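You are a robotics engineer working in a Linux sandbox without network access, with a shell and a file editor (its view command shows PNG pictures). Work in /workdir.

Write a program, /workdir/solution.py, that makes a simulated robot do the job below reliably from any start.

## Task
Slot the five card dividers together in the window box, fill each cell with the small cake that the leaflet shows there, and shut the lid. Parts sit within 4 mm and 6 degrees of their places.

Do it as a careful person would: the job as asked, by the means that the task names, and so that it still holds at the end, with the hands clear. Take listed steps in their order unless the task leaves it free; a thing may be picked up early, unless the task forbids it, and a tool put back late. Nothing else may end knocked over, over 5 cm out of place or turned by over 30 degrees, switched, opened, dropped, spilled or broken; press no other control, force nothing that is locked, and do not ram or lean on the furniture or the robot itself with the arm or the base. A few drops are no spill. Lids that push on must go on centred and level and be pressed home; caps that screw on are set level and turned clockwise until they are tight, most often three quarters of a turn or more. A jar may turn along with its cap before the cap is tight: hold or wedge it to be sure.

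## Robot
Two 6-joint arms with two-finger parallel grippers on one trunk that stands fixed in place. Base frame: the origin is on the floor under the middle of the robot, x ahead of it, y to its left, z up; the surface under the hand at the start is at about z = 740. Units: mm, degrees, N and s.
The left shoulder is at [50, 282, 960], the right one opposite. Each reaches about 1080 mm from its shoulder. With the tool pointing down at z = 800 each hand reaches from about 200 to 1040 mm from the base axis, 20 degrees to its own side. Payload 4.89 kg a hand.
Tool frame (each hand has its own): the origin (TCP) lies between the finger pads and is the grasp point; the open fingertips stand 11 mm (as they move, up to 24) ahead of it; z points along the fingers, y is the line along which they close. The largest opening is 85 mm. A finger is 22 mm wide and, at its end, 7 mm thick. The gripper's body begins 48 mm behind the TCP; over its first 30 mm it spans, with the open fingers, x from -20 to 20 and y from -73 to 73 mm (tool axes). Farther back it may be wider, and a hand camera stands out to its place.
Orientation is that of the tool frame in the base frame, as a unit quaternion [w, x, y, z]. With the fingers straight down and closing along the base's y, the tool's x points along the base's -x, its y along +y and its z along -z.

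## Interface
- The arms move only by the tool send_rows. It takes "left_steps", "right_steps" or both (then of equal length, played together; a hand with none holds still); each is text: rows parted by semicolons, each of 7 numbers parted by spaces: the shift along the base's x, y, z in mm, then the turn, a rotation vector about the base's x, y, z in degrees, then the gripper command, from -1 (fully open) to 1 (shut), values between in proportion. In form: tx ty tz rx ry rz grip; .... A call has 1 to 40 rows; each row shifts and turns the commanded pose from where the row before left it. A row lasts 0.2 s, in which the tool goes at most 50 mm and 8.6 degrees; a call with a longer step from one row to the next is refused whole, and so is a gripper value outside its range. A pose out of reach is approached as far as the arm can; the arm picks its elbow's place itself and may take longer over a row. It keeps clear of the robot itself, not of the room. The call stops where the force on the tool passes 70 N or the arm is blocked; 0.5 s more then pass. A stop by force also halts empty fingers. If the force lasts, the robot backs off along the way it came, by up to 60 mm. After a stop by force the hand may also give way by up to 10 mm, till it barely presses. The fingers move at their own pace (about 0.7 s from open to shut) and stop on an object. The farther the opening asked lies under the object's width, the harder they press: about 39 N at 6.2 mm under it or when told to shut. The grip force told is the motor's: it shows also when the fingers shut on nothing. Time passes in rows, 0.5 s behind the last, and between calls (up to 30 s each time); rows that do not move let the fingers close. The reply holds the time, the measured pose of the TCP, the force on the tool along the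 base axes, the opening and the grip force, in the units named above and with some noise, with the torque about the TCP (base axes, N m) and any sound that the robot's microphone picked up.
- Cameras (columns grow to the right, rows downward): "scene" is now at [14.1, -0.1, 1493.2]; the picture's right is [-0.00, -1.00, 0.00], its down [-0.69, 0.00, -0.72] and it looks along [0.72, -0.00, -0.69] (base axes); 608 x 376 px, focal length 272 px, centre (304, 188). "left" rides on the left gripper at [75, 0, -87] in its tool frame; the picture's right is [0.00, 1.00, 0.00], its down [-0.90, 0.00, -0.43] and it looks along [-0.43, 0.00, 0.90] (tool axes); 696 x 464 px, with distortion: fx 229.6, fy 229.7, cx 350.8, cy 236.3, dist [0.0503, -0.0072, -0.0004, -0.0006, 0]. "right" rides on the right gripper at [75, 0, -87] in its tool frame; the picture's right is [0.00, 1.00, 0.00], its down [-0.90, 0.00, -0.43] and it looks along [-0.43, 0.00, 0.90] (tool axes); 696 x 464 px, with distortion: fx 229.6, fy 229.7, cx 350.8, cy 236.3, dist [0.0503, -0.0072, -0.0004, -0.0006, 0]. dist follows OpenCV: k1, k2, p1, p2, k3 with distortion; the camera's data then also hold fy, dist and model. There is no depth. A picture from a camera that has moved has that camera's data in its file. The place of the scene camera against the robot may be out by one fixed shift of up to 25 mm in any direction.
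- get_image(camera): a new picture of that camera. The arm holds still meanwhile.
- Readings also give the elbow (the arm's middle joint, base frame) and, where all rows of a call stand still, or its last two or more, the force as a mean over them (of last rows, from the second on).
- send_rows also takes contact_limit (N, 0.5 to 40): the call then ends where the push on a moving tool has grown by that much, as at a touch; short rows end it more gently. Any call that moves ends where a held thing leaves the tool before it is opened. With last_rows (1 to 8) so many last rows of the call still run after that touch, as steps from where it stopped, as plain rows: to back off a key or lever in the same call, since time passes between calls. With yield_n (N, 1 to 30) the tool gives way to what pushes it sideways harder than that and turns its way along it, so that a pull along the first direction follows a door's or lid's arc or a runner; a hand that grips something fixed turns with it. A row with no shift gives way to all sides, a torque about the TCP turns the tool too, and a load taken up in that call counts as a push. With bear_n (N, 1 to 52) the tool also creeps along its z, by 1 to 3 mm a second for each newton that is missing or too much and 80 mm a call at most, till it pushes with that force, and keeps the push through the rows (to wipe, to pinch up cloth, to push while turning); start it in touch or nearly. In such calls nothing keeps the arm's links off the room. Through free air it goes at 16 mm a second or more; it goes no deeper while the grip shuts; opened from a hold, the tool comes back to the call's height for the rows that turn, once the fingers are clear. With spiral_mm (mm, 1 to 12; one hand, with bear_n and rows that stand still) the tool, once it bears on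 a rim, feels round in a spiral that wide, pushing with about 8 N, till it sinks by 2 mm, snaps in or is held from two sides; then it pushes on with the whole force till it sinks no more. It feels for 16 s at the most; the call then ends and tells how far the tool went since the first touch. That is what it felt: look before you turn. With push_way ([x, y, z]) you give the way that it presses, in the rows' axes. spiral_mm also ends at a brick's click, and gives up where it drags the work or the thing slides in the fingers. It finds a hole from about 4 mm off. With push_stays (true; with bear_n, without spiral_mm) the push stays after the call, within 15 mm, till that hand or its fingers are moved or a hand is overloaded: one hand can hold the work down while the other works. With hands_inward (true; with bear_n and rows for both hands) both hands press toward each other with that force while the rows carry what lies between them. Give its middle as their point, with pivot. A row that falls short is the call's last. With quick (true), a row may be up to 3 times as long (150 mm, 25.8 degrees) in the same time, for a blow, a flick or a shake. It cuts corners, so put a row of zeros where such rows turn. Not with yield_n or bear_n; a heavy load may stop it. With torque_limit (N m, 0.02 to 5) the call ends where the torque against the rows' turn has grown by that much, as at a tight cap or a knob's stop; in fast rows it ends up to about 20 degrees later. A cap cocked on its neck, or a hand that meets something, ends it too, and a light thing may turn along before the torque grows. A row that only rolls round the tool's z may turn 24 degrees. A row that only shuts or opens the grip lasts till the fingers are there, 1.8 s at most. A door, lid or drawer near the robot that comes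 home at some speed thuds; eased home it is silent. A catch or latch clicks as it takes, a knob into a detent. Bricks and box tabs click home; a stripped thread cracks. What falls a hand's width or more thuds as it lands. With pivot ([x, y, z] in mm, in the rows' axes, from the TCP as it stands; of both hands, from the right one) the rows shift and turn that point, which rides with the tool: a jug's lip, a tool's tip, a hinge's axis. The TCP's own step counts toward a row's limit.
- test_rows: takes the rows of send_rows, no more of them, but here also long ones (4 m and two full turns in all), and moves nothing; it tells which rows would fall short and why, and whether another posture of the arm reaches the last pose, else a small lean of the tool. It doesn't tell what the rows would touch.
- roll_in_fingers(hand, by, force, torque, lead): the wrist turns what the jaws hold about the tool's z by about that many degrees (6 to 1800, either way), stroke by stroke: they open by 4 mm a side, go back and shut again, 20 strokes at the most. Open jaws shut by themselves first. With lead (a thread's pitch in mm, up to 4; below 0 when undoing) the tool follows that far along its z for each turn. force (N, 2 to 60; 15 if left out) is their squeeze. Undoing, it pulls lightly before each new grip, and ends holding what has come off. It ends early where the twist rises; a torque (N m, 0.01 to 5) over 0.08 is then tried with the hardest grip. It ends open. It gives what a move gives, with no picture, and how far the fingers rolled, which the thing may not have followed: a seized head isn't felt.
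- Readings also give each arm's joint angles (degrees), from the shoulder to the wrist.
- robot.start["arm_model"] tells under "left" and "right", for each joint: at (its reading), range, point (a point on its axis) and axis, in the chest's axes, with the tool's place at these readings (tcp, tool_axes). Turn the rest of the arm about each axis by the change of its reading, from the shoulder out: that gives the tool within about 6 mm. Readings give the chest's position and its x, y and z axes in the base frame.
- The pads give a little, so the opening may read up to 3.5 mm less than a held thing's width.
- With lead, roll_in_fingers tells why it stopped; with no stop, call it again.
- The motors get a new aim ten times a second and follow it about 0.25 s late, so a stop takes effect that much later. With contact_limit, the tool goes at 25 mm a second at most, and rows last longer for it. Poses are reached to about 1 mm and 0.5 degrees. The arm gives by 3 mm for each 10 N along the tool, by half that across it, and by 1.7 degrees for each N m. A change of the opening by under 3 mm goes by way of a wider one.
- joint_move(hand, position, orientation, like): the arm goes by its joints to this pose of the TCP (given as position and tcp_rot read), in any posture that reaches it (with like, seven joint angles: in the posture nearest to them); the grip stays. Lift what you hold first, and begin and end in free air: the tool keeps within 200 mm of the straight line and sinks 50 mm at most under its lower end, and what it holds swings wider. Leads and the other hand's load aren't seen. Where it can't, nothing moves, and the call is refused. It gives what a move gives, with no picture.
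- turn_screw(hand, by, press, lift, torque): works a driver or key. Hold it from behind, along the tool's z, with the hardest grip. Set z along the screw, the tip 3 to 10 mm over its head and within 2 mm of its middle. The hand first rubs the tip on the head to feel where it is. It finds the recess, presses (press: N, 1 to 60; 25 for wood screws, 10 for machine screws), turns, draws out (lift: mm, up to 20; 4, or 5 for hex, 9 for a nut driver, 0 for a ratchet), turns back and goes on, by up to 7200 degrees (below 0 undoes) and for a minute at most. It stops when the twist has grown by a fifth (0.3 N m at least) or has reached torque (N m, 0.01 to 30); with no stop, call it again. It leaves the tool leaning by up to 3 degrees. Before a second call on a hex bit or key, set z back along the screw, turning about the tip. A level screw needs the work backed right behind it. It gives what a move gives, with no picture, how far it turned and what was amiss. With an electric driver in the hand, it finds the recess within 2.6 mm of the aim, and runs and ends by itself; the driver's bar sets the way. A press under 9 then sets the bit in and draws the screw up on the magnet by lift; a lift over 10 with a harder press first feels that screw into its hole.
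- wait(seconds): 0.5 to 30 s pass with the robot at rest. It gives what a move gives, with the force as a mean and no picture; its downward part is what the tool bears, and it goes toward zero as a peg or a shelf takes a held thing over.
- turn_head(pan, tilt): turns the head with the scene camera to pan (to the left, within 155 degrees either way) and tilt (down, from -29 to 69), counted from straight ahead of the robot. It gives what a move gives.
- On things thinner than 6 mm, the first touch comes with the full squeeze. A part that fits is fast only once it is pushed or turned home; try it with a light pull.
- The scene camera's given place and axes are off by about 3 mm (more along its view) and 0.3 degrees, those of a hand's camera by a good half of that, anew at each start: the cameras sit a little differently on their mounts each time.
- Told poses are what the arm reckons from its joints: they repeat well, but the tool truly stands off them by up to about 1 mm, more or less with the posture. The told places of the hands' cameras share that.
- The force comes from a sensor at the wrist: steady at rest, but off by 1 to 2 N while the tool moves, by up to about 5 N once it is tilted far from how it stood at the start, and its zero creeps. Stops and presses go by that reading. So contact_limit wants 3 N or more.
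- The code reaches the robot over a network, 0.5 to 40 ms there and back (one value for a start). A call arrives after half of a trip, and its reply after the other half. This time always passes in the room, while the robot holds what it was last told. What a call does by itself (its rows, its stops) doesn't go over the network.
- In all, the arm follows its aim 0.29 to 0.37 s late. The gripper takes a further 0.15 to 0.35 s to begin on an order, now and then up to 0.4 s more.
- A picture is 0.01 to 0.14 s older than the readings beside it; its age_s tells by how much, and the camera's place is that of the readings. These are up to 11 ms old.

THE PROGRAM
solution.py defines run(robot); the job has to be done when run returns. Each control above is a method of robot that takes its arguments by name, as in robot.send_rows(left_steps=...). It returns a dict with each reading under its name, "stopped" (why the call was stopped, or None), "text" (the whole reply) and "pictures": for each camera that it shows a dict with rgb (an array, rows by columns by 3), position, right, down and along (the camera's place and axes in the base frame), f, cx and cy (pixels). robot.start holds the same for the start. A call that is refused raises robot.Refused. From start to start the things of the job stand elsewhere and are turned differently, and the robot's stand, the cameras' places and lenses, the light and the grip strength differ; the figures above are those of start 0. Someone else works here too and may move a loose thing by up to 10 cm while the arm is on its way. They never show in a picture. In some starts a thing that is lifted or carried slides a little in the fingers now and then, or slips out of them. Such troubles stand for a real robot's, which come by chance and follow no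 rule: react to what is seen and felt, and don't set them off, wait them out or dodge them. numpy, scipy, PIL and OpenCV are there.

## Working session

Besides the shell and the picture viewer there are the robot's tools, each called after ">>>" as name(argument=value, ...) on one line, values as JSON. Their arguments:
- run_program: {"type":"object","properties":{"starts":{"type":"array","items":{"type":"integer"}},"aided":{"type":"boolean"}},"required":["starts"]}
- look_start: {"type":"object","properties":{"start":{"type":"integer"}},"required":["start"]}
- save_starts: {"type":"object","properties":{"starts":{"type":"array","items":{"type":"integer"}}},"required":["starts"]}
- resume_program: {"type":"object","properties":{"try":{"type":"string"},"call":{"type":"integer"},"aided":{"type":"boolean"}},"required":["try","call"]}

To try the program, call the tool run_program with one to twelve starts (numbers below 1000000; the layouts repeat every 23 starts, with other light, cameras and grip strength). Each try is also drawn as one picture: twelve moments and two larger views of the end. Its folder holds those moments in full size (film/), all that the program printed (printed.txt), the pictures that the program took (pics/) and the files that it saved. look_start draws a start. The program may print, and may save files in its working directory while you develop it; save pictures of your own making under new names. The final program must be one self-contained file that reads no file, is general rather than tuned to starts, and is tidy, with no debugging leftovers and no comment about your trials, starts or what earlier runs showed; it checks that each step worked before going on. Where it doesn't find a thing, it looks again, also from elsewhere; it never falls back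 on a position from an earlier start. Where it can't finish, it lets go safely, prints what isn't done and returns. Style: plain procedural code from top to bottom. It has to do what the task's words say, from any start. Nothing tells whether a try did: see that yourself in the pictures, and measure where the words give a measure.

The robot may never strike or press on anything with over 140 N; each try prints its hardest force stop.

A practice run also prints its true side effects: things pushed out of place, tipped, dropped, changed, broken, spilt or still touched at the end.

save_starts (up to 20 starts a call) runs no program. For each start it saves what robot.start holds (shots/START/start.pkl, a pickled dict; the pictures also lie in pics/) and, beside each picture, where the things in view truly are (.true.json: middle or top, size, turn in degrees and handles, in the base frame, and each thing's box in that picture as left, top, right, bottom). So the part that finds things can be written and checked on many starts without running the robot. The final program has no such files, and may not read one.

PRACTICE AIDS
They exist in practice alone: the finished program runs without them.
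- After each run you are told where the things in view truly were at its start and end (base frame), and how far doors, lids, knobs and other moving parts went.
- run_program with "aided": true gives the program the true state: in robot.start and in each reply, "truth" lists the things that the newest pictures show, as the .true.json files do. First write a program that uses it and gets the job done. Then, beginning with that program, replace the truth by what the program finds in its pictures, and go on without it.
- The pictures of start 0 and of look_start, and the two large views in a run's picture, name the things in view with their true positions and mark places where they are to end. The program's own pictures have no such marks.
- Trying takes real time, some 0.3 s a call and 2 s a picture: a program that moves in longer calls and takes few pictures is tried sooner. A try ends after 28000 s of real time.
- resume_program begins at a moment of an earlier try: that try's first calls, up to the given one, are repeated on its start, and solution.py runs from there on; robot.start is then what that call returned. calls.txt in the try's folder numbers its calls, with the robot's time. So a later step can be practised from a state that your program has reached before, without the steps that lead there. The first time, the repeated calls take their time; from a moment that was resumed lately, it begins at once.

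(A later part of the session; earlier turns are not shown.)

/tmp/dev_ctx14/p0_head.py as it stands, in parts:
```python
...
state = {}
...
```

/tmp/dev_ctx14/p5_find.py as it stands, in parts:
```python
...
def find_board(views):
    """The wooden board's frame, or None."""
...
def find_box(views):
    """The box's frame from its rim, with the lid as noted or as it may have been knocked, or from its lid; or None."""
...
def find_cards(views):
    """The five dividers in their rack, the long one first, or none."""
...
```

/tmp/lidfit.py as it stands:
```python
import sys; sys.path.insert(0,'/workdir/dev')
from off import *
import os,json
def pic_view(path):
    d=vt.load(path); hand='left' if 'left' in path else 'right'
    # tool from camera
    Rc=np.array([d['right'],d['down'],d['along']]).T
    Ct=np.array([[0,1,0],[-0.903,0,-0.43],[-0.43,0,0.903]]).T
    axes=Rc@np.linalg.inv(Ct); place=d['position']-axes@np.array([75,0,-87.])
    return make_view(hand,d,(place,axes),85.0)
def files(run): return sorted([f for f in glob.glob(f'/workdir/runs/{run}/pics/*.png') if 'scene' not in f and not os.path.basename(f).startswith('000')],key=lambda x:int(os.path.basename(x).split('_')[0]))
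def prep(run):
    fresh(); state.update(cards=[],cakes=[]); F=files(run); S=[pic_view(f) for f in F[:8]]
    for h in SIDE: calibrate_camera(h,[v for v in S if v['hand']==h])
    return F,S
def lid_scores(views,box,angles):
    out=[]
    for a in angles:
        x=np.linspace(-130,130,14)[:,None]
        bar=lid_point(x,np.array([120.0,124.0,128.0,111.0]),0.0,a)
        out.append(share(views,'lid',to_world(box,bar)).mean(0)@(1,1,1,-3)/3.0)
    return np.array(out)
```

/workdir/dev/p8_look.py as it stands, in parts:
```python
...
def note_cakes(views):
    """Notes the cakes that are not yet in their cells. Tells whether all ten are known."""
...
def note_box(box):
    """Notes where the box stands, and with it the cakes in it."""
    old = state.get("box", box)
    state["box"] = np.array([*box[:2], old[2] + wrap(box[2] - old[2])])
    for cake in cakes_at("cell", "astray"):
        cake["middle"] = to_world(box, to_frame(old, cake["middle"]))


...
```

View /workdir/pics/a.png

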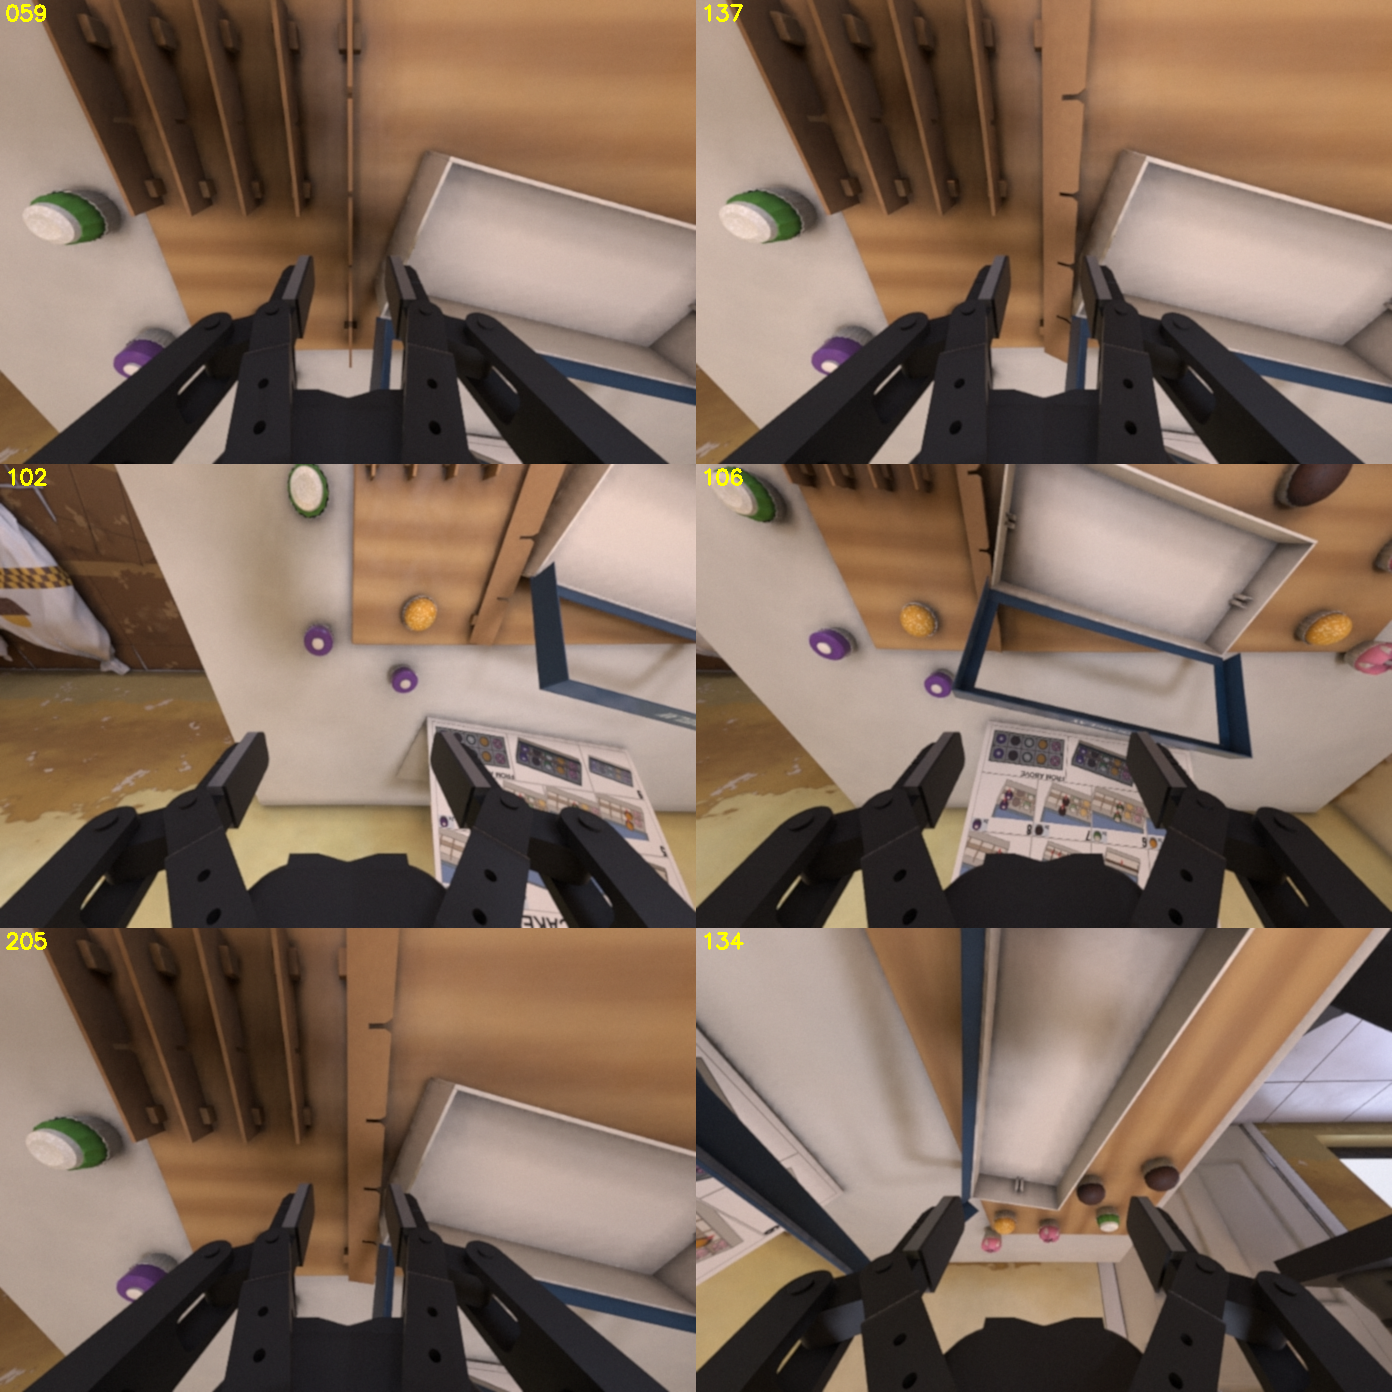

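```bash
cd /workdir && cat dev/p0_head.py; sed -n 1,62p dev/p5_find.py; cat dev/p4_see.py | sed -n 1,110p
```

```text
"""Packs a window box: slots in five card dividers, sets ten small cakes as the leaflet shows, shuts the lid.

Lengths are in mm, angles in degrees, all in the robot's base frame unless said otherwise.
A tool pose is (x, y, z, yaw, pitch): the fingers always close along a level line, yaw turns the tool about the
vertical, and pitch leans it about the closing line (0 is straight down, positive points it away from its camera).
The box frame has x along the box, y toward the hinge and the base frame's z.
"""
import cv2
import numpy as np
from scipy import ndimage, optimize, sparse, spatial
from scipy.spatial.transform import Rotation

TABLE_Z = 740.0
BOARD_Z = TABLE_Z + 12.0
FLOOR_Z = BOARD_Z + 2.5
RIM_Z = BOARD_Z + 46.0
BOARD_HALF = np.array([160.0, 360.0])
BOX_X, BOX_Y, WALL = 152.5, 63.5, 2.5
LID_LENGTH, LID_SKIRT, LID_OPEN = 131.0, 19.0, 127.0
LONG_CARD, SHORT_CARD, CARD_HEIGHT, CARD_THICK = 298.0, 120.0, 28.0, 3.0
SLOTS = (-90.0, -30.0, 30.0, 90.0)
CAKE_HEIGHT, CAKE_RADIUS = 38.0, 21.5
KINDS = ("steamed", "sesame", "coconut", "chocolate", "yam")
SIDE = {"left": 1.0, "right": -1.0}
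OTHER = {"left": "right", "right": "left"}
UP = np.array([0.0, 0.0, 1.0])
RING = np.stack([np.cos(np.arange(24) * np.pi / 12), np.sin(np.arange(24) * np.pi / 12), np.zeros(24)], 1)

state = {}


class Trouble(Exception):
    """A step did not work."""


# ---------------------------------------------------------------- finding the board, the box and the cards

def raster(height, pitch):
    """Points of a level grid over the table."""
    x, y = np.meshgrid(np.arange(560.0, 1150.0, pitch), np.arange(-640.0, 640.0, pitch), indexing="ij")
    return np.stack([x, y, np.full_like(x, height)], -1)


def mean_grey(views, points):
    """The brightness at these points as a mean over the views that see them, the nearer ones counting more."""
    total, count = 0.0, 1e-6
    for view in views:
        pixels = project(view, points)
        weight = sample(view["free"], pixels) * (300.0 / np.linalg.norm(points - view["place"], axis=-1)) ** 3
        total, count = total + weight * sample(view["grey"], pixels), count + weight
    return np.float32(total / count)


def best_place(probes, yaws, pitch):
    """The level frame in which the probes (a map over the raster, points of the frame) add up to the most."""
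    margin, best = int(440 / pitch), (-1e9, None)
    padded = [np.pad(np.float32(values), margin) for values, _ in probes]
    rows, columns = probes[0][0].shape
    for yaw in yaws:
        total = np.zeros((rows, columns), np.float32)
        for values, (_, points) in zip(padded, probes):
            for row, column, _ in np.round(to_world((0, 0, yaw), points) / pitch).astype(int) + margin:
                total += values[row:row + rows, column:column + columns] / len(points)
        if total.max() > best[0]:
            best = (total.max(), np.array([*raster(0, pitch).reshape(-1, 3)[total.argmax(), :2], yaw]))
    return best[1]


def find_board(views):
    """The wooden board's frame, or None."""
    points = raster(BOARD_Z, 3.0)
    wood, square = share(views, "board", points), RING[:, :2] / abs(RING[:, :2]).max(1, keepdims=True)
    inner, outer = (np.pad(square * (BOARD_HALF + margin), ((0, 0), (0, 1))) for margin in (-12.0, 12.0))
    guess = best_place([(wood, inner), (-wood, outer)], np.arange(-10.0, 11.0, 2.0), 3.0)
    near = outside(to_frame(guess, points)[..., :2], -BOARD_HALF, BOARD_HALF) < 25.0
    points = points[ndimage.binary_opening(wood > 0.55, iterations=2) & near]
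    if len(points) < 5000:
        return None
    middle, size, yaw = cv2.minAreaRect(np.float32(points[:, :2]))
    if not np.allclose(sorted(size), 2 * BOARD_HALF, 0.0, 25.0):
        return None
    return np.array([*middle, yaw - 90.0 * round(yaw / 90.0)])


def rim_pairs():
    """Both edges of the bright top of each wall of the box."""
    pairs = []
    for side in (-1, 1):
        for depth, inward in ((0.0, -1.2), (WALL, 1.2)):
            x, y = side * (BOX_X - depth), side * (BOX_Y - depth)
            pairs += [edge((8 - BOX_X, y, RIM_Z), (BOX_X - 8, y, RIM_Z), (0, side * inward, 0), 6.0),
                      edge((x, 8 - BOX_Y, RIM_Z), (x, BOX_Y - 8, RIM_Z), (side * inward, 0, 0), 3.0)]
    return np.vstack(pairs)




# ---------------------------------------------------------------- pictures

def project(view, points):
    """Pixels (column, row) of points; what lies behind the camera or far outside its view goes to (-99, -99)."""
    local = (np.asarray(points, float) - view["place"]) @ view["axes"]
    depth = np.maximum(local[..., 2], 1e-3)
    x, y = local[..., 0] / depth, local[..., 1] / depth
    square = np.minimum(x * x + y * y, 4.0)
    k1, k2, p1, p2, k3 = view["dist"]
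    gain = 1.0 + square * (k1 + square * (k2 + square * k3))
    bent = np.stack([x * gain + 2 * p1 * x * y + p2 * (square + 2 * x * x),
                     y * gain + 2 * p2 * x * y + p1 * (square + 2 * y * y)], -1)
    return np.where(square[..., None] < 4.0, bent * view["focal"] + view["centre"], -99.0)


def sample(image, pixels):
    """The image's values between its pixels; zero outside it."""
    flat = np.asarray(pixels, np.float32).reshape(-1, 2)
    grid = np.resize(flat, (len(flat) // 1000 + 1, min(len(flat), 1000), 2))
    values = cv2.remap(image, grid, None, cv2.INTER_LINEAR)
    return values.reshape(-1, *image.shape[2:])[:len(flat)].reshape(*np.shape(pixels)[:-1], *image.shape[2:])


def outline(view, points):
    """A mask of the convex body with these corners."""
    mask = np.zeros(view["rgb"].shape[:2], np.uint8)
    pixels = project(view, points).reshape(-1, 2)
    pixels = pixels[pixels[:, 0] != -99.0]
    if len(pixels) > 2:
        cv2.fillConvexPoly(mask, cv2.convexHull(np.round(pixels).astype(np.int32)), 1)
    return mask > 0


def make_view(hand, shot, tool, width):
    """A hand camera's picture with its geometry, and a mask of what the gripper leaves free."""
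    place, axes = tool
    view = {"hand": hand, "rgb": np.asarray(shot["rgb"], np.float32), "tool": tool, "told": np.array(shot["position"]),
            "place": np.array(shot["position"]) + axes @ state["mount"][hand], "dist": np.array(shot["dist"], float),
            "axes": np.array([shot["right"], shot["down"], shot["along"]]).T,
            "focal": np.array([shot["f"], shot["fy"]]), "centre": np.array([shot["cx"], shot["cy"]]) - 0.5,
            "colours": {}}
    tip, hidden = tip_lead(width), np.zeros(view["rgb"].shape[:2], bool)
    for side in (-1, 1):
        pad = combinations((-13, 13), side * np.array([width / 2 - 1, width / 2 + 10]), (tip + 1, tip - 40))
        link = combinations((-16, 16), side * np.array([width / 2, width / 2 + 20]), (tip - 30, tip - 45))
        root = combinations((-20, 20), side * np.array([10.0, 76.0]), (-58, -66))
        hidden |= outline(view, place + pad @ axes.T) | outline(view, place + np.vstack([link, root]) @ axes.T)
    hidden[378:] = True
    view["free"] = (~hidden).astype(np.float32)
    view["grey"] = cv2.GaussianBlur(view["rgb"].mean(2) / 170.0, (0, 0), 0.6)
    return view


def edge(start, end, bright, spacing=2.0):
    """Pairs of points along a straight edge: on its bright side and on its dark side."""
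    start, end = np.asarray(start, float), np.asarray(end, float)
    points = np.linspace(start, end, max(2, int(np.linalg.norm(end - start) / spacing)))
    return np.stack([points + bright, points - bright], 1)


def contrast(view, pairs, level=0.2):
    """For each pair of points, how much brighter the first is, levelling off toward 1; 0 where they are hidden."""
    pixels = project(view, pairs)
    grey = sample(view["grey"], pixels)
    step = grey[..., 0] - grey[..., 1]
    return step / (abs(step) + level) * (sample(view["free"], pixels).min(-1) > 0.99)


def climb(score, start, steps, rounds=2, precision=0.02):
    """The nearest peak of a function, found with a simplex whose first steps are given."""
    start, steps = np.asarray(start, float), np.asarray(steps, float)
    best = np.zeros(len(start))
    for size in 0.4 ** np.arange(rounds):
        simplex = best + size * np.vstack([np.zeros(len(start)), np.eye(len(start))])
        best = optimize.minimize(lambda x: -score(start + x * steps), best, method="Nelder-Mead",
                                 options={"initial_simplex": simplex, "xatol": precision, "fatol": 1.0}).x
    return start + best * steps


def calibrate_camera(hand, views):
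    """Finds where the camera truly sits, from the edges of the open finger pads, and what white looks like to it."""
    near, far, tip, root, pairs = 9.5, -10.5, 10.3, -24.9, []
    for side in (-1, 1):
        face, rubber, back = side * 42.5, side * 45.3, side * 50.5
        pairs += [edge((near, rubber, tip - 2), (near, rubber, root + 2), (0, side * 0.45, 0), 1.5),
                  edge((near, rubber + side, root), (near, back - side, root), (0, 0, 0.6), 0.4),
                  edge((near, back, tip - 22), (near, back, root + 2), (0, -side * 0.45, 0), 1.5),
                  edge((near, face + side, tip), (near, back - side, tip), (0, 0, 0.8), 0.4),
                  edge((near - 2, face, tip), (far + 3, face, tip), (0, -side * 0.5, 0), 1.5),
                  edge((far, face, tip - 4), (far, face, root + 4), (0, -side * 0.6, 0), 1.5)]
    view = dict(views[0], grey=np.max([view["grey"] for view in views], 0), free=np.ones_like(views[0]["free"]))
    place, axes = view["tool"]
    pads = place + np.vstack(pairs) @ axes.T

    def score(shift):
        return contrast(dict(view, place=view["told"] + axes @ shift), pads).mean()

    shifts = combinations(np.arange(-5, 6), np.arange(-5, 6), np.arange(-6, 7, 2))
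    state["mount"][hand] = climb(score, max(shifts, key=score), [0.7] * 3, 3)
    table, seen = combinations(np.arange(640, 1100, 10), np.arange(-500, 500, 10), [TABLE_Z]), []
    for view in views:
        view["place"] = view["told"] + view["tool"][1] @ state["mount"][hand]
        pixels = project(view, table)
        seen.append(sample(view["rgb"], pixels)[sample(view["free"], pixels) > 0.99])
    seen = np.vstack(seen)
    seen = seen[seen.sum(1) > np.percentile(seen.sum(1), 30)]
    blueness = seen[:, 2] / (seen[:, 0] + 1.0)
    state["white"][hand] = np.median(seen[abs(blueness / np.percentile(blueness, 75) - 1.0) < 0.2], 0)
```

```bash
cd /workdir && ls -d runs/*/log.txt | wc -l; python3 - <<'E'
import glob,re
for p in sorted(glob.glob('runs/0[2-6]*/log.txt')):
    L=open(p).read().split('\n'); last=None
    for i,l in enumerate(L):
        m=re.search(r' (take_card|lower_card|return_card|take_cake|lower_cake|put_cake|drag_box|fetch_stray|return_cake|shut_lid|take_stock) ?',l)
        if m: last=m.group(1)
        if 'left the tool' in l and last in('take_card','lower_card','return_card'):
            print(p.split('/')[1],last,l[:120].strip(), '|', [x.strip()[:60] for x in L[i+1:i+3]])
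E
grep -l "divider" runs/*/printed.txt | while read f; do echo $f $(grep divider $f | grep -v Given | sort | uniq -c | tr '\n' ';' | cut -c1-150); done | tail -30
```

```text
131
029_start131 take_card 90   163   rows right [ 694.  -248.9  811.2] F [ 0.5  0.4 -0.1] w 0.0 g 21.7 STOP stopped in row 2 (right hand): the h | ['90   163  PRINT Trouble:', '90   163  PRINT the right hand was stopped: stopped in row 2']
029_start131 take_card 90   163  PRINT the right hand was stopped: stopped in row 2 (right hand): the held thing left the tool; the commanded | ['90   163  free_hand left', '91   171  free_hand right']
032_start147 take_card 91   130   rows right [ 788.5 -209.4  810.4] F [ 0.1 -0.1  0. ] w 0.0 g 17.1 STOP stopped in row 2 (right hand): the h | ['91   130  PRINT Trouble:', '91   130  PRINT the right hand was stopped: stopped in row 2']
032_start147 take_card 91   130  PRINT the right hand was stopped: stopped in row 2 (right hand): the held thing left the tool; the commanded | ['91   130  take_stock', '91   130   free_hand left']
037_start168 take_card 222   284   rows right [ 743.6 -147.9  810.9] F [-0.1 -0.4  0.2] w 0.0 g 23.8 STOP stopped in row 2 (right hand): the h | ['222   284  PRINT Trouble:', '222   284  PRINT the right hand was stopped: stopped in row ']
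037_start168 take_card 222   284  PRINT the right hand was stopped: stopped in row 2 (right hand): the held thing left the tool; the commanded | ['222   284  take_stock', '222   284   free_hand left']
037_start170 take_card 143   182   rows right [ 691.7 -285.9  812.9] F [-0.1  0.  -0.1] w 0.0 g 24.1 STOP stopped in row 2 (right hand): the h | ['143   182  PRINT Trouble:', '143   182  PRINT the right hand was stopped: stopped in row ']
037_start170 take_card 143   182  PRINT the right hand was stopped: stopped in row 2 (right hand): the held thing left the tool; the commanded | ['143   182  take_stock', '143   182   free_hand left']
041_start185 lower_card 238   331   rows right [ 693.3 -212.6  850.7] F [-0.1 -0.4 -0.8] w 0.0 g 21.9 STOP stopped in row 1 (right hand): the h | ['238   331  PRINT Trouble:', '238   331  PRINT the right hand was stopped: stopped in row ']
041_start185 lower_card 238   331  PRINT the right hand was stopped: stopped in row 1 (right hand): the held thing left the tool; the commanded | ['238   331  take_stock', '238   331   free_hand left']
044_start185 return_card 1011    11   rows right [732.6  48.2 878.9] F [-0.6  0.1  0. ] w 0.0 g 21.7 STOP stopped in row 1 (right hand): the held | ['1011    11  take_stock', '1011    11   free_hand left']
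045_start185 lower_card 1153   292   rows right [787.1 -73.1 850.6] F [-0.5 -0.6  0.4] w 0.0 g 20.3 STOP stopped in row 1 (right hand): the held | ['1153   292  take_stock', '1153   292   free_hand left']
046_start185 take_card 1222   291   rows left [690.3 -86.1 841.1] F [0.7 0.5 0.3] w 0.0 g 21.7 STOP stopped in row 3 (left hand): the held thin | ['1222   291  TROUBLE the left hand was stopped: stopped in ro', '1222   291  free_hand left']
046_start185 take_card 1222   291  TROUBLE the left hand was stopped: stopped in row 3 (left hand): the held thing left the tool; the commanded | ['1222   291  free_hand left', '1224   292  TEST 0 0']
runs/005_start9/printed.txt 1 [{'name': 'window box', 'centre': [866.0, -20.0, 775.0], 'size': [305.0, 127.0, 46.0], 'yaw': -90.0, 'tilt': 0, 'foot_top_z': [752.0, 798.0]},
runs/007_start9/printed.txt 1 [{'name': 'long divider', 'centre': [866.0, -19.0, 769.0], 'size': [298.0, 3.0, 28.0], 'yaw': -90.0, 'tilt': 0, 'foot_top_z': [755.0, 783.0]},
runs/029_start133/printed.txt 1 Not done: the box and the dividers are not all to be seen;
runs/029_start136/printed.txt 1 Trouble: the divider does not find its slots;
runs/029_start138/printed.txt 1 Trouble: the divider does not find its slots;
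runs/030_start141/printed.txt 2 Trouble: the divider does not find its slots; 3 Trouble: the divider is not to be seen in its seat;
runs/030_start142/printed.txt 4 Trouble: the divider does not find its slots; 4 Trouble: the divider is not to be seen in its seat;
runs/030_start147/printed.txt 3 Trouble: the divider does not find its slots; 4 Trouble: the divider is not to be seen in its seat;
runs/030_start149/printed.txt 5 Trouble: the divider does not find its slots; 2 Trouble: the divider is not to be seen in its seat;
runs/030_start151/printed.txt 4 Trouble: the divider does not find its slots; 3 Trouble: the divider is not to be seen in its seat;
runs/030_start157/printed.txt 1 Trouble: the divider does not find its slots; 2 Trouble: the divider is not to be seen in its seat;
runs/037_start165/printed.txt
runs/037_start167/printed.txt
runs/037_start168/printed.txt
runs/037_start174/printed.txt
runs/041_start180/printed.txt 1 Trouble: the divider does not find its slots;
runs/041_start185/printed.txt 1 Trouble: the divider does not find its slots; 1 Trouble: the divider does not sit in its place; 3 Trouble: the fingers closed on no
runs/043_start185/printed.txt 1 Trouble: a divider is not where it was; 5 Trouble: the fingers closed on no divider;
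runs/047_start199/printed.txt
runs/055_start199/printed.txt 1 raise Trouble("the box and the dividers are not all to be seen"); 1 <run_path>.Trouble: the box and the dividers are not all to be se
runs/059_start207/printed.txt 1 Trouble: a divider's seat is out of reach;
runs/060_start224/printed.txt
runs/061_start245/printed.txt
runs/064_start254/printed.txt
runs/067_start262/printed.txt 1 Trouble: the divider does not find its slots;
runs/067_start270/printed.txt
runs/067_start271/printed.txt
runs/068_start278/printed.txt 5 Trouble: the fingers closed on no divider;
```

```bash
cd /workdir && ls dev; cat > /tmp/mkstates.py <<'E'
exec(open('/tmp/lidfit.py').read())
runs=sorted(os.path.basename(d) for d in glob.glob('runs/067_*')+glob.glob('runs/068_*'))[:23][int(sys.argv[1])::2]
out={}
for run in runs:
    F,S=prep(run); state['missed']=[]
    state['board']=find_board(S); b=find_box(S)
    if b is None or state['board'] is None: print(run,'no box'); continue
    note_box(b); state['cards']=find_cards(S)
    if not note_cakes(S):
        S+= [pic_view(f) for f in F[8:20]]; note_cakes(S)
    print(run,len(state['cakes']),flush=True)
    out[run]=pickle.dumps(state)
pickle.dump(out,open('/tmp/states%s.pkl'%sys.argv[1],'wb'))
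E
(OMP_NUM_THREADS=1 python3 /tmp/mkstates.py 0 & OMP_NUM_THREADS=1 python3 /tmp/mkstates.py 1; wait) | tr '\n' ' '; sed -n 60,140p dev/p1_geom.py
```

```text
__pycache__
base0.py
base1.py
build.py
devtools.py
e_cakes.py
e_cells.py
e_cells2.py
e_fetch.py
e_plan.py
e_route.py
e_strays.py
ends.py
n.txt
off.py
p0_head.py
p1_geom.py
p2_clear.py
p3_move.py
p4_see.py
p5_find.py
p6_cakes.py
p7_plan.py
p8_look.py
p9_act.py
s.sh
t.sh
vt.py
x_collect.py
x_geom.py
x_grip.py
x_log.py
x_res.py
x_t1.py
x_t10.py
x_t11.py
x_t12.py
x_t13.py
x_t2.py
x_t3.py
x_t4.py
x_t5.py
x_t6.py
x_t7.py
x_t8.py
x_t9.py
067_start261 10 067_start260 10 067_start262 10 067_start263 10 067_start264 10 067_start265 10 067_start267 10 067_start266 10 067_start269 10 067_start268 10 067_start270 10 067_start271 10 068_start272 10 068_start273 10 068_start274 10 068_start275 10 068_start276 10 068_start277 10 068_start278 10 068_start279 10 068_start280 10 068_start281 10 068_start282 10 

def raised(pose, height):
    return np.asarray(pose, float) + [0.0, 0.0, height, 0.0, 0.0]


def backed(pose, distance):
    """The pose drawn back along the fingers."""
    pose = np.array(pose, float)
    pose[..., :3] -= tool_axes(pose)[..., 2] * distance
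    return pose


def between(waypoints, step=12.0, turn=5.0):
    """Poses along straight lines through the waypoints, the first one included."""
    poses = [np.array(waypoints[:1], float)]
    for a, b in zip(waypoints[:-1], waypoints[1:]):
        change = np.asarray(b, float) - a
        count = int(max(1, np.ceil(np.linalg.norm(change[:3]) / step), np.ceil(np.linalg.norm(change[3:]) / turn)))
        poses.append(a + change * np.linspace(0, 1, count + 1)[1:, None])
    return np.vstack(poses)


# ---------------------------------------------------------------- the arms' reach

SHOULDER_X, SHOULDER_Y, SHOULDER_Z = 60.0, 420.0, 960.0
UPPER_ARM, FOREARM, WRIST_ASIDE, WRIST_LINK, WRIST_TO_TCP = 425.0, 392.0, 134.0, 100.0, 242.0


def arm_shape(hand, poses):
    """How the arm stands at tool poses: spare reach, wrist roll, the tool's fold toward the arm, joint places."""
    poses = np.atleast_2d(poses)
    axes = tool_axes(poses)
    shoulder = np.array([SHOULDER_X, SIDE[hand] * SHOULDER_Y, SHOULDER_Z])
    wrist = poses[:, :3] - WRIST_TO_TCP * axes[:, :, 2]
    away = wrist - shoulder
    radius = np.maximum(np.hypot(away[:, 0], away[:, 1]), WRIST_ASIDE + 1.0)
    swing = np.arctan2(away[:, 1], away[:, 0]) + SIDE[hand] * np.arcsin(WRIST_ASIDE / radius)
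    outward = np.stack([np.cos(swing), np.sin(swing), 0.0 * swing], -1)
    across = np.stack([-np.sin(swing), np.cos(swing), 0.0 * swing], -1)
    link = np.cross(axes[:, :, 2], across)
    link /= np.maximum(np.linalg.norm(link, axis=1), 1e-6)[:, None]
    fold = SIDE[hand] * (axes[:, :, 2] * across).sum(1)
    inner = wrist - WRIST_LINK * link
    forearm_end = inner + SIDE[hand] * (WRIST_ASIDE - 7.0) * across
    out, up = ((inner - shoulder) * outward).sum(1), inner[:, 2] - SHOULDER_Z
    span = np.hypot(out, up)
    cosine = np.clip((UPPER_ARM ** 2 + span ** 2 - FOREARM ** 2) / (2 * UPPER_ARM * span), -1, 1)
    rise = np.arctan2(up, out) + np.arccos(cosine)
    elbow = shoulder + UPPER_ARM * (np.cos(rise)[:, None] * outward + np.sin(rise)[:, None] * [0, 0, 1.0])
    roll = np.degrees(np.arctan2((axes[:, :, 1] * -link).sum(1), -(axes[:, :, 0] * link).sum(1)))
    roll += 360.0 * np.round((poses[:, 3] - np.degrees(swing) - roll) / 360.0)
    return {"spare": UPPER_ARM + FOREARM - span, "span": span, "roll": roll, "fold": fold, "elbow": elbow,
            "link_out": (link * outward).sum(1), "wrist": wrist, "inner": inner, "forearm_end": forearm_end}


def reachable(hand, poses, spare=6.0):
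    shape = arm_shape(hand, poses)
    return ((shape["spare"] > spare) & (shape["span"] > 260.0) & (abs(shape["roll"]) < 166.0)
            & (shape["fold"] > -0.89) & (shape["fold"] < 0.81) & (shape["link_out"] > -0.2))
```

```bash
cd /workdir && cmp solution.py /tmp/solution_068.py && echo same && wc -l solution.py && awk 'length>120' solution.py | wc -l && grep -nE "open\(|imread|imwrite|pickle|truth|np\.load|np\.save" solution.py; grep -niE "start [0-9]|trial|earlier run|debug|TODO" solution.py; python3 -c "import ast;ast.parse(open('solution.py').read());print('parses')"; ls -d */ | tail -20; ls tries 2>/dev/null | tail -15
```

```text
same
2382 solution.py
0
parses
dev/
pics/
runs/
shots/
start0/
```

```bash
cd /workdir && cat dev/ends.py; find . -maxdepth 3 -name '*068*' | head -20
```

```text
# montage of the last-but-one hand picture of each try of a run
import sys,glob,os
sys.path.insert(0,'/workdir/dev')
from vt import *
ims=[]
for d in sorted(glob.glob('/workdir/runs/%s_*'%sys.argv[1])):
    F=sorted([f for f in glob.glob(d+'/pics/*.png') if 'scene' not in f],key=lambda x:int(os.path.basename(x).split('_')[0]))
    im=load(F[-2])['rgb'][70:290,150:550].copy()
    cv2.putText(im,d.split('start')[1],(4,18),0,0.6,(255,255,0),2); ims.append(im)
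save(stack(ims,3))
./runs/068_start282
./runs/068_start278
./runs/068_start280
./runs/068_start272
./runs/068_start281
./runs/068_start275
./runs/068_start283
./runs/068_start274
./runs/068_start276
./runs/068_start279
./runs/068_start273
./runs/068_start277
```

```bash
cd /workdir && ls runs/068_start283 runs/068_start283/film; for f in runs/068_start283/*.txt runs/068_start283/*.json; do echo "== $f"; tail -n 40 $f | cut -c1-400; done 2>/dev/null | head -150
```

```text
runs/068_start283:
calls.txt
film
film.png
pics
printed.txt
solution.py

runs/068_start283/film:
00_0s.png
01_44s.png
02_86s.png
03_131s.png
04_201s.png
05_278s.png
06_387s.png
07_538s.png
08_749s.png
09_876s.png
10_1025s.png
11_1157s.png
== runs/068_start283/calls.txt
652 1068.8 s send_rows
653 1068.8 s get_image
654 1070.7 s send_rows
655 1071.6 s send_rows
656 1071.7 s get_image
657 1076.0 s send_rows
658 1080.5 s send_rows
659 1081.4 s send_rows
660 1081.4 s get_image
661 1086.1 s send_rows
662 1090.2 s send_rows
663 1091.1 s send_rows
664 1091.2 s get_image
665 1093.7 s send_rows
666 1094.6 s send_rows
667 1094.6 s get_image
668 1098.3 s send_rows
669 1099.2 s send_rows
670 1099.3 s get_image
671 1105.0 s send_rows
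672 1105.9 s send_rows
673 1105.9 s get_image
674 1107.6 s send_rows
675 1116.3 s send_rows
676 1125.0 s send_rows
677 1127.5 s send_rows
678 1131.8 s send_rows
679 1133.5 s send_rows
680 1134.8 s send_rows
681 1139.0 s send_rows
682 1139.9 s send_rows
683 1139.9 s get_image
684 1142.4 s send_rows
685 1143.3 s send_rows
686 1143.4 s get_image
687 1147.1 s send_rows
688 1148.0 s send_rows
689 1148.0 s get_image
690 1152.7 s send_rows
691 1156.9 s send_rows
== runs/068_start283/printed.txt
== runs/068_start283/*.json
```

```bash
cd /workdir && python3 dev/ends.py 068 && ls dev && ls runs | tail -30
```

```text
__pycache__
base0.py
base1.py
build.py
devtools.py
e_cakes.py
e_cells.py
e_cells2.py
e_fetch.py
e_plan.py
e_route.py
e_strays.py
ends.py
n.txt
off.py
p0_head.py
p1_geom.py
p2_clear.py
p3_move.py
p4_see.py
p5_find.py
p6_cakes.py
p7_plan.py
p8_look.py
p9_act.py
s.sh
t.sh
vt.py
x_collect.py
x_geom.py
x_grip.py
x_log.py
x_res.py
x_t1.py
x_t10.py
x_t11.py
x_t12.py
x_t13.py
x_t2.py
x_t3.py
x_t4.py
x_t5.py
x_t6.py
x_t7.py
x_t8.py
x_t9.py
065_start26
065_start27
065_start3
065_start4
066_start20
066_start3
067_start260
067_start261
067_start262
067_start263
067_start264
067_start265
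067_start266
067_start267
067_start268
067_start269
067_start270
067_start271
068_start272
068_start273
068_start274
068_start275
068_start276
068_start277
068_start278
068_start279
068_start280
068_start281
068_start282
068_start283
```

View /workdir/pics/a.png

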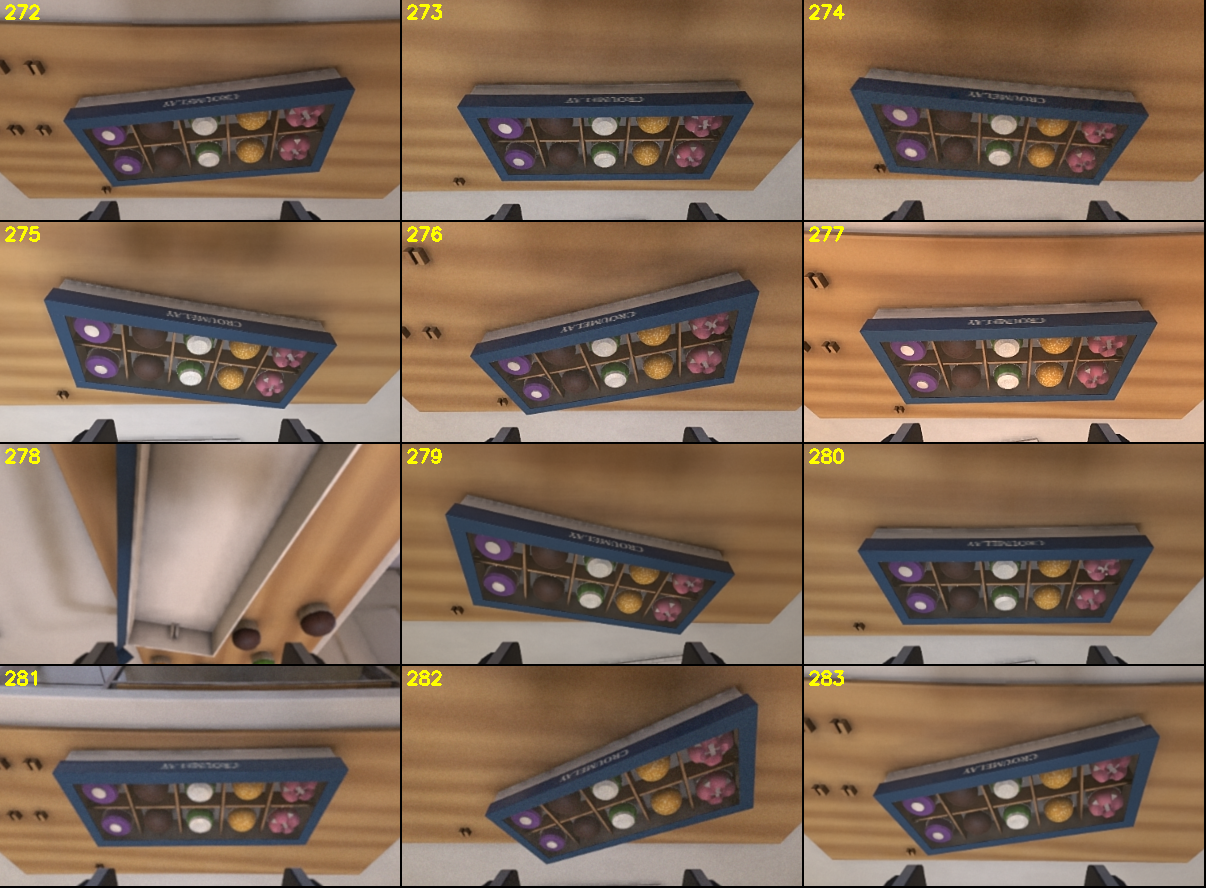

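```bash
cd /workdir && for d in runs/068_*; do echo "== $d $(cmp -s $d/solution.py solution.py && echo same-program)"; cat $d/printed.txt | cut -c1-300; done
```

```text
== runs/068_start272 same-program
== runs/068_start273 same-program
== runs/068_start274 same-program
Trouble: the right hand was stopped: stopped in row 2 (right hand): the held thing left the tool; the commanded pose is now the measured one
== runs/068_start275 same-program
Trouble: the right hand was stopped: stopped in row 12 (right hand): the held thing left the tool; the commanded pose is now the measured one
== runs/068_start276 same-program
== runs/068_start277 same-program
== runs/068_start278 same-program
Trouble: the right hand was stopped: stopped in row 3 (right hand): the held thing left the tool; the commanded pose is now the measured one
Trouble: the fingers closed on no divider
Trouble: the fingers closed on no divider
Trouble: the fingers closed on no divider
Trouble: the fingers closed on no divider
Trouble: the fingers closed on no divider
Given up: the fingers closed on no divider. Not done: 5 dividers, 10 cakes and the lid.
== runs/068_start279 same-program
Trouble: a cake is not where it was
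== runs/068_start280 same-program
== runs/068_start281 same-program
Trouble: a cake is not where it was
== runs/068_start282 same-program
== runs/068_start283 same-program
```

View /workdir/runs/068_start283/film.png

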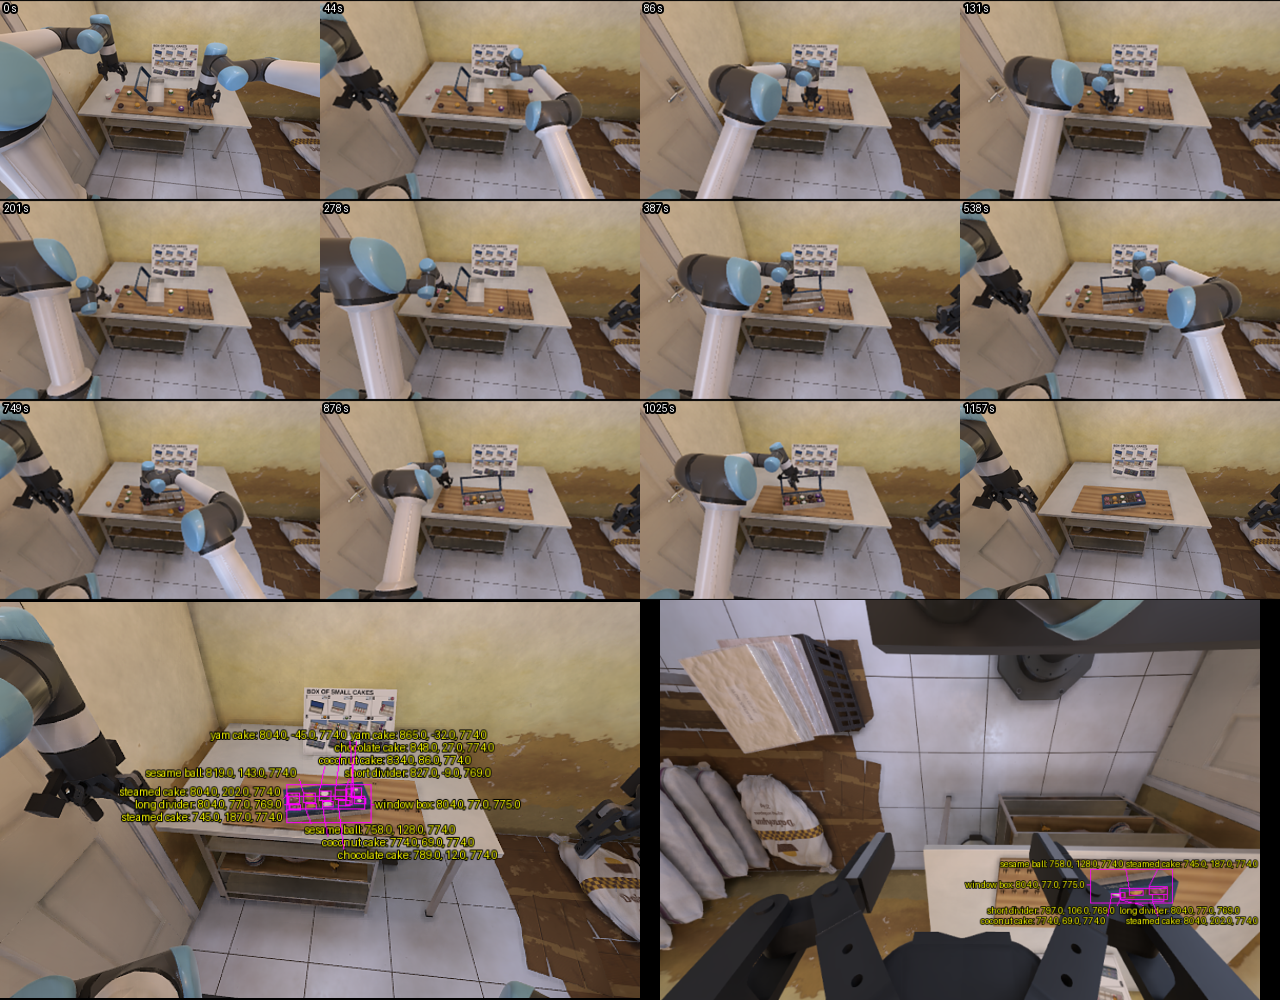

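```bash
cd /workdir && python3 -c "
from PIL import Image
im=Image.open('runs/068_start283/film.png');print(im.size,im.info)
im=Image.open('runs/068_start283/film/11_1157s.png');print(im.size,im.info)"; ls runs/068_start283/pics | grep -v '\.png' | head -5; ls runs/068_start283/pics | grep -c true
```

```text
(1280, 1000) {}
(640, 400) {}
000_left.json
000_right.json
000_scene.json
005_left.json
008_left.json
0
```

```bash
cd /workdir && cat > /tmp/lab.py <<'E'
import numpy as np, cv2
S=[272,273,274,275,276,277,279,280,281,282,283]
ims=[]
for s in S:
    im=cv2.imread('runs/068_start%d/film.png'%s)[600:1000,0:640]
    b,g,r=[im[...,i].astype(int) for i in range(3)]
    m=(r>200)&(b>200)&(g<60)
    ys,xs=np.nonzero(m); cy=int(np.median(ys)); cx=int(np.median(xs))
    y0=min(max(cy-90,0),400-180); x0=min(max(cx-260,0),640-520)
    c=cv2.resize(im[y0:y0+180,x0:x0+520],None,fx=2.4,fy=2.4,interpolation=cv2.INTER_CUBIC)
    cv2.putText(c,str(s),(6,30),0,1,(255,255,255),2); ims.append(c)
for k in range(0,11,3):
    cv2.imwrite('pics/lab%d.png'%(k//3),np.vstack(ims[k:k+3]))
E
python3 /tmp/lab.py
```

```text
(no output)
```

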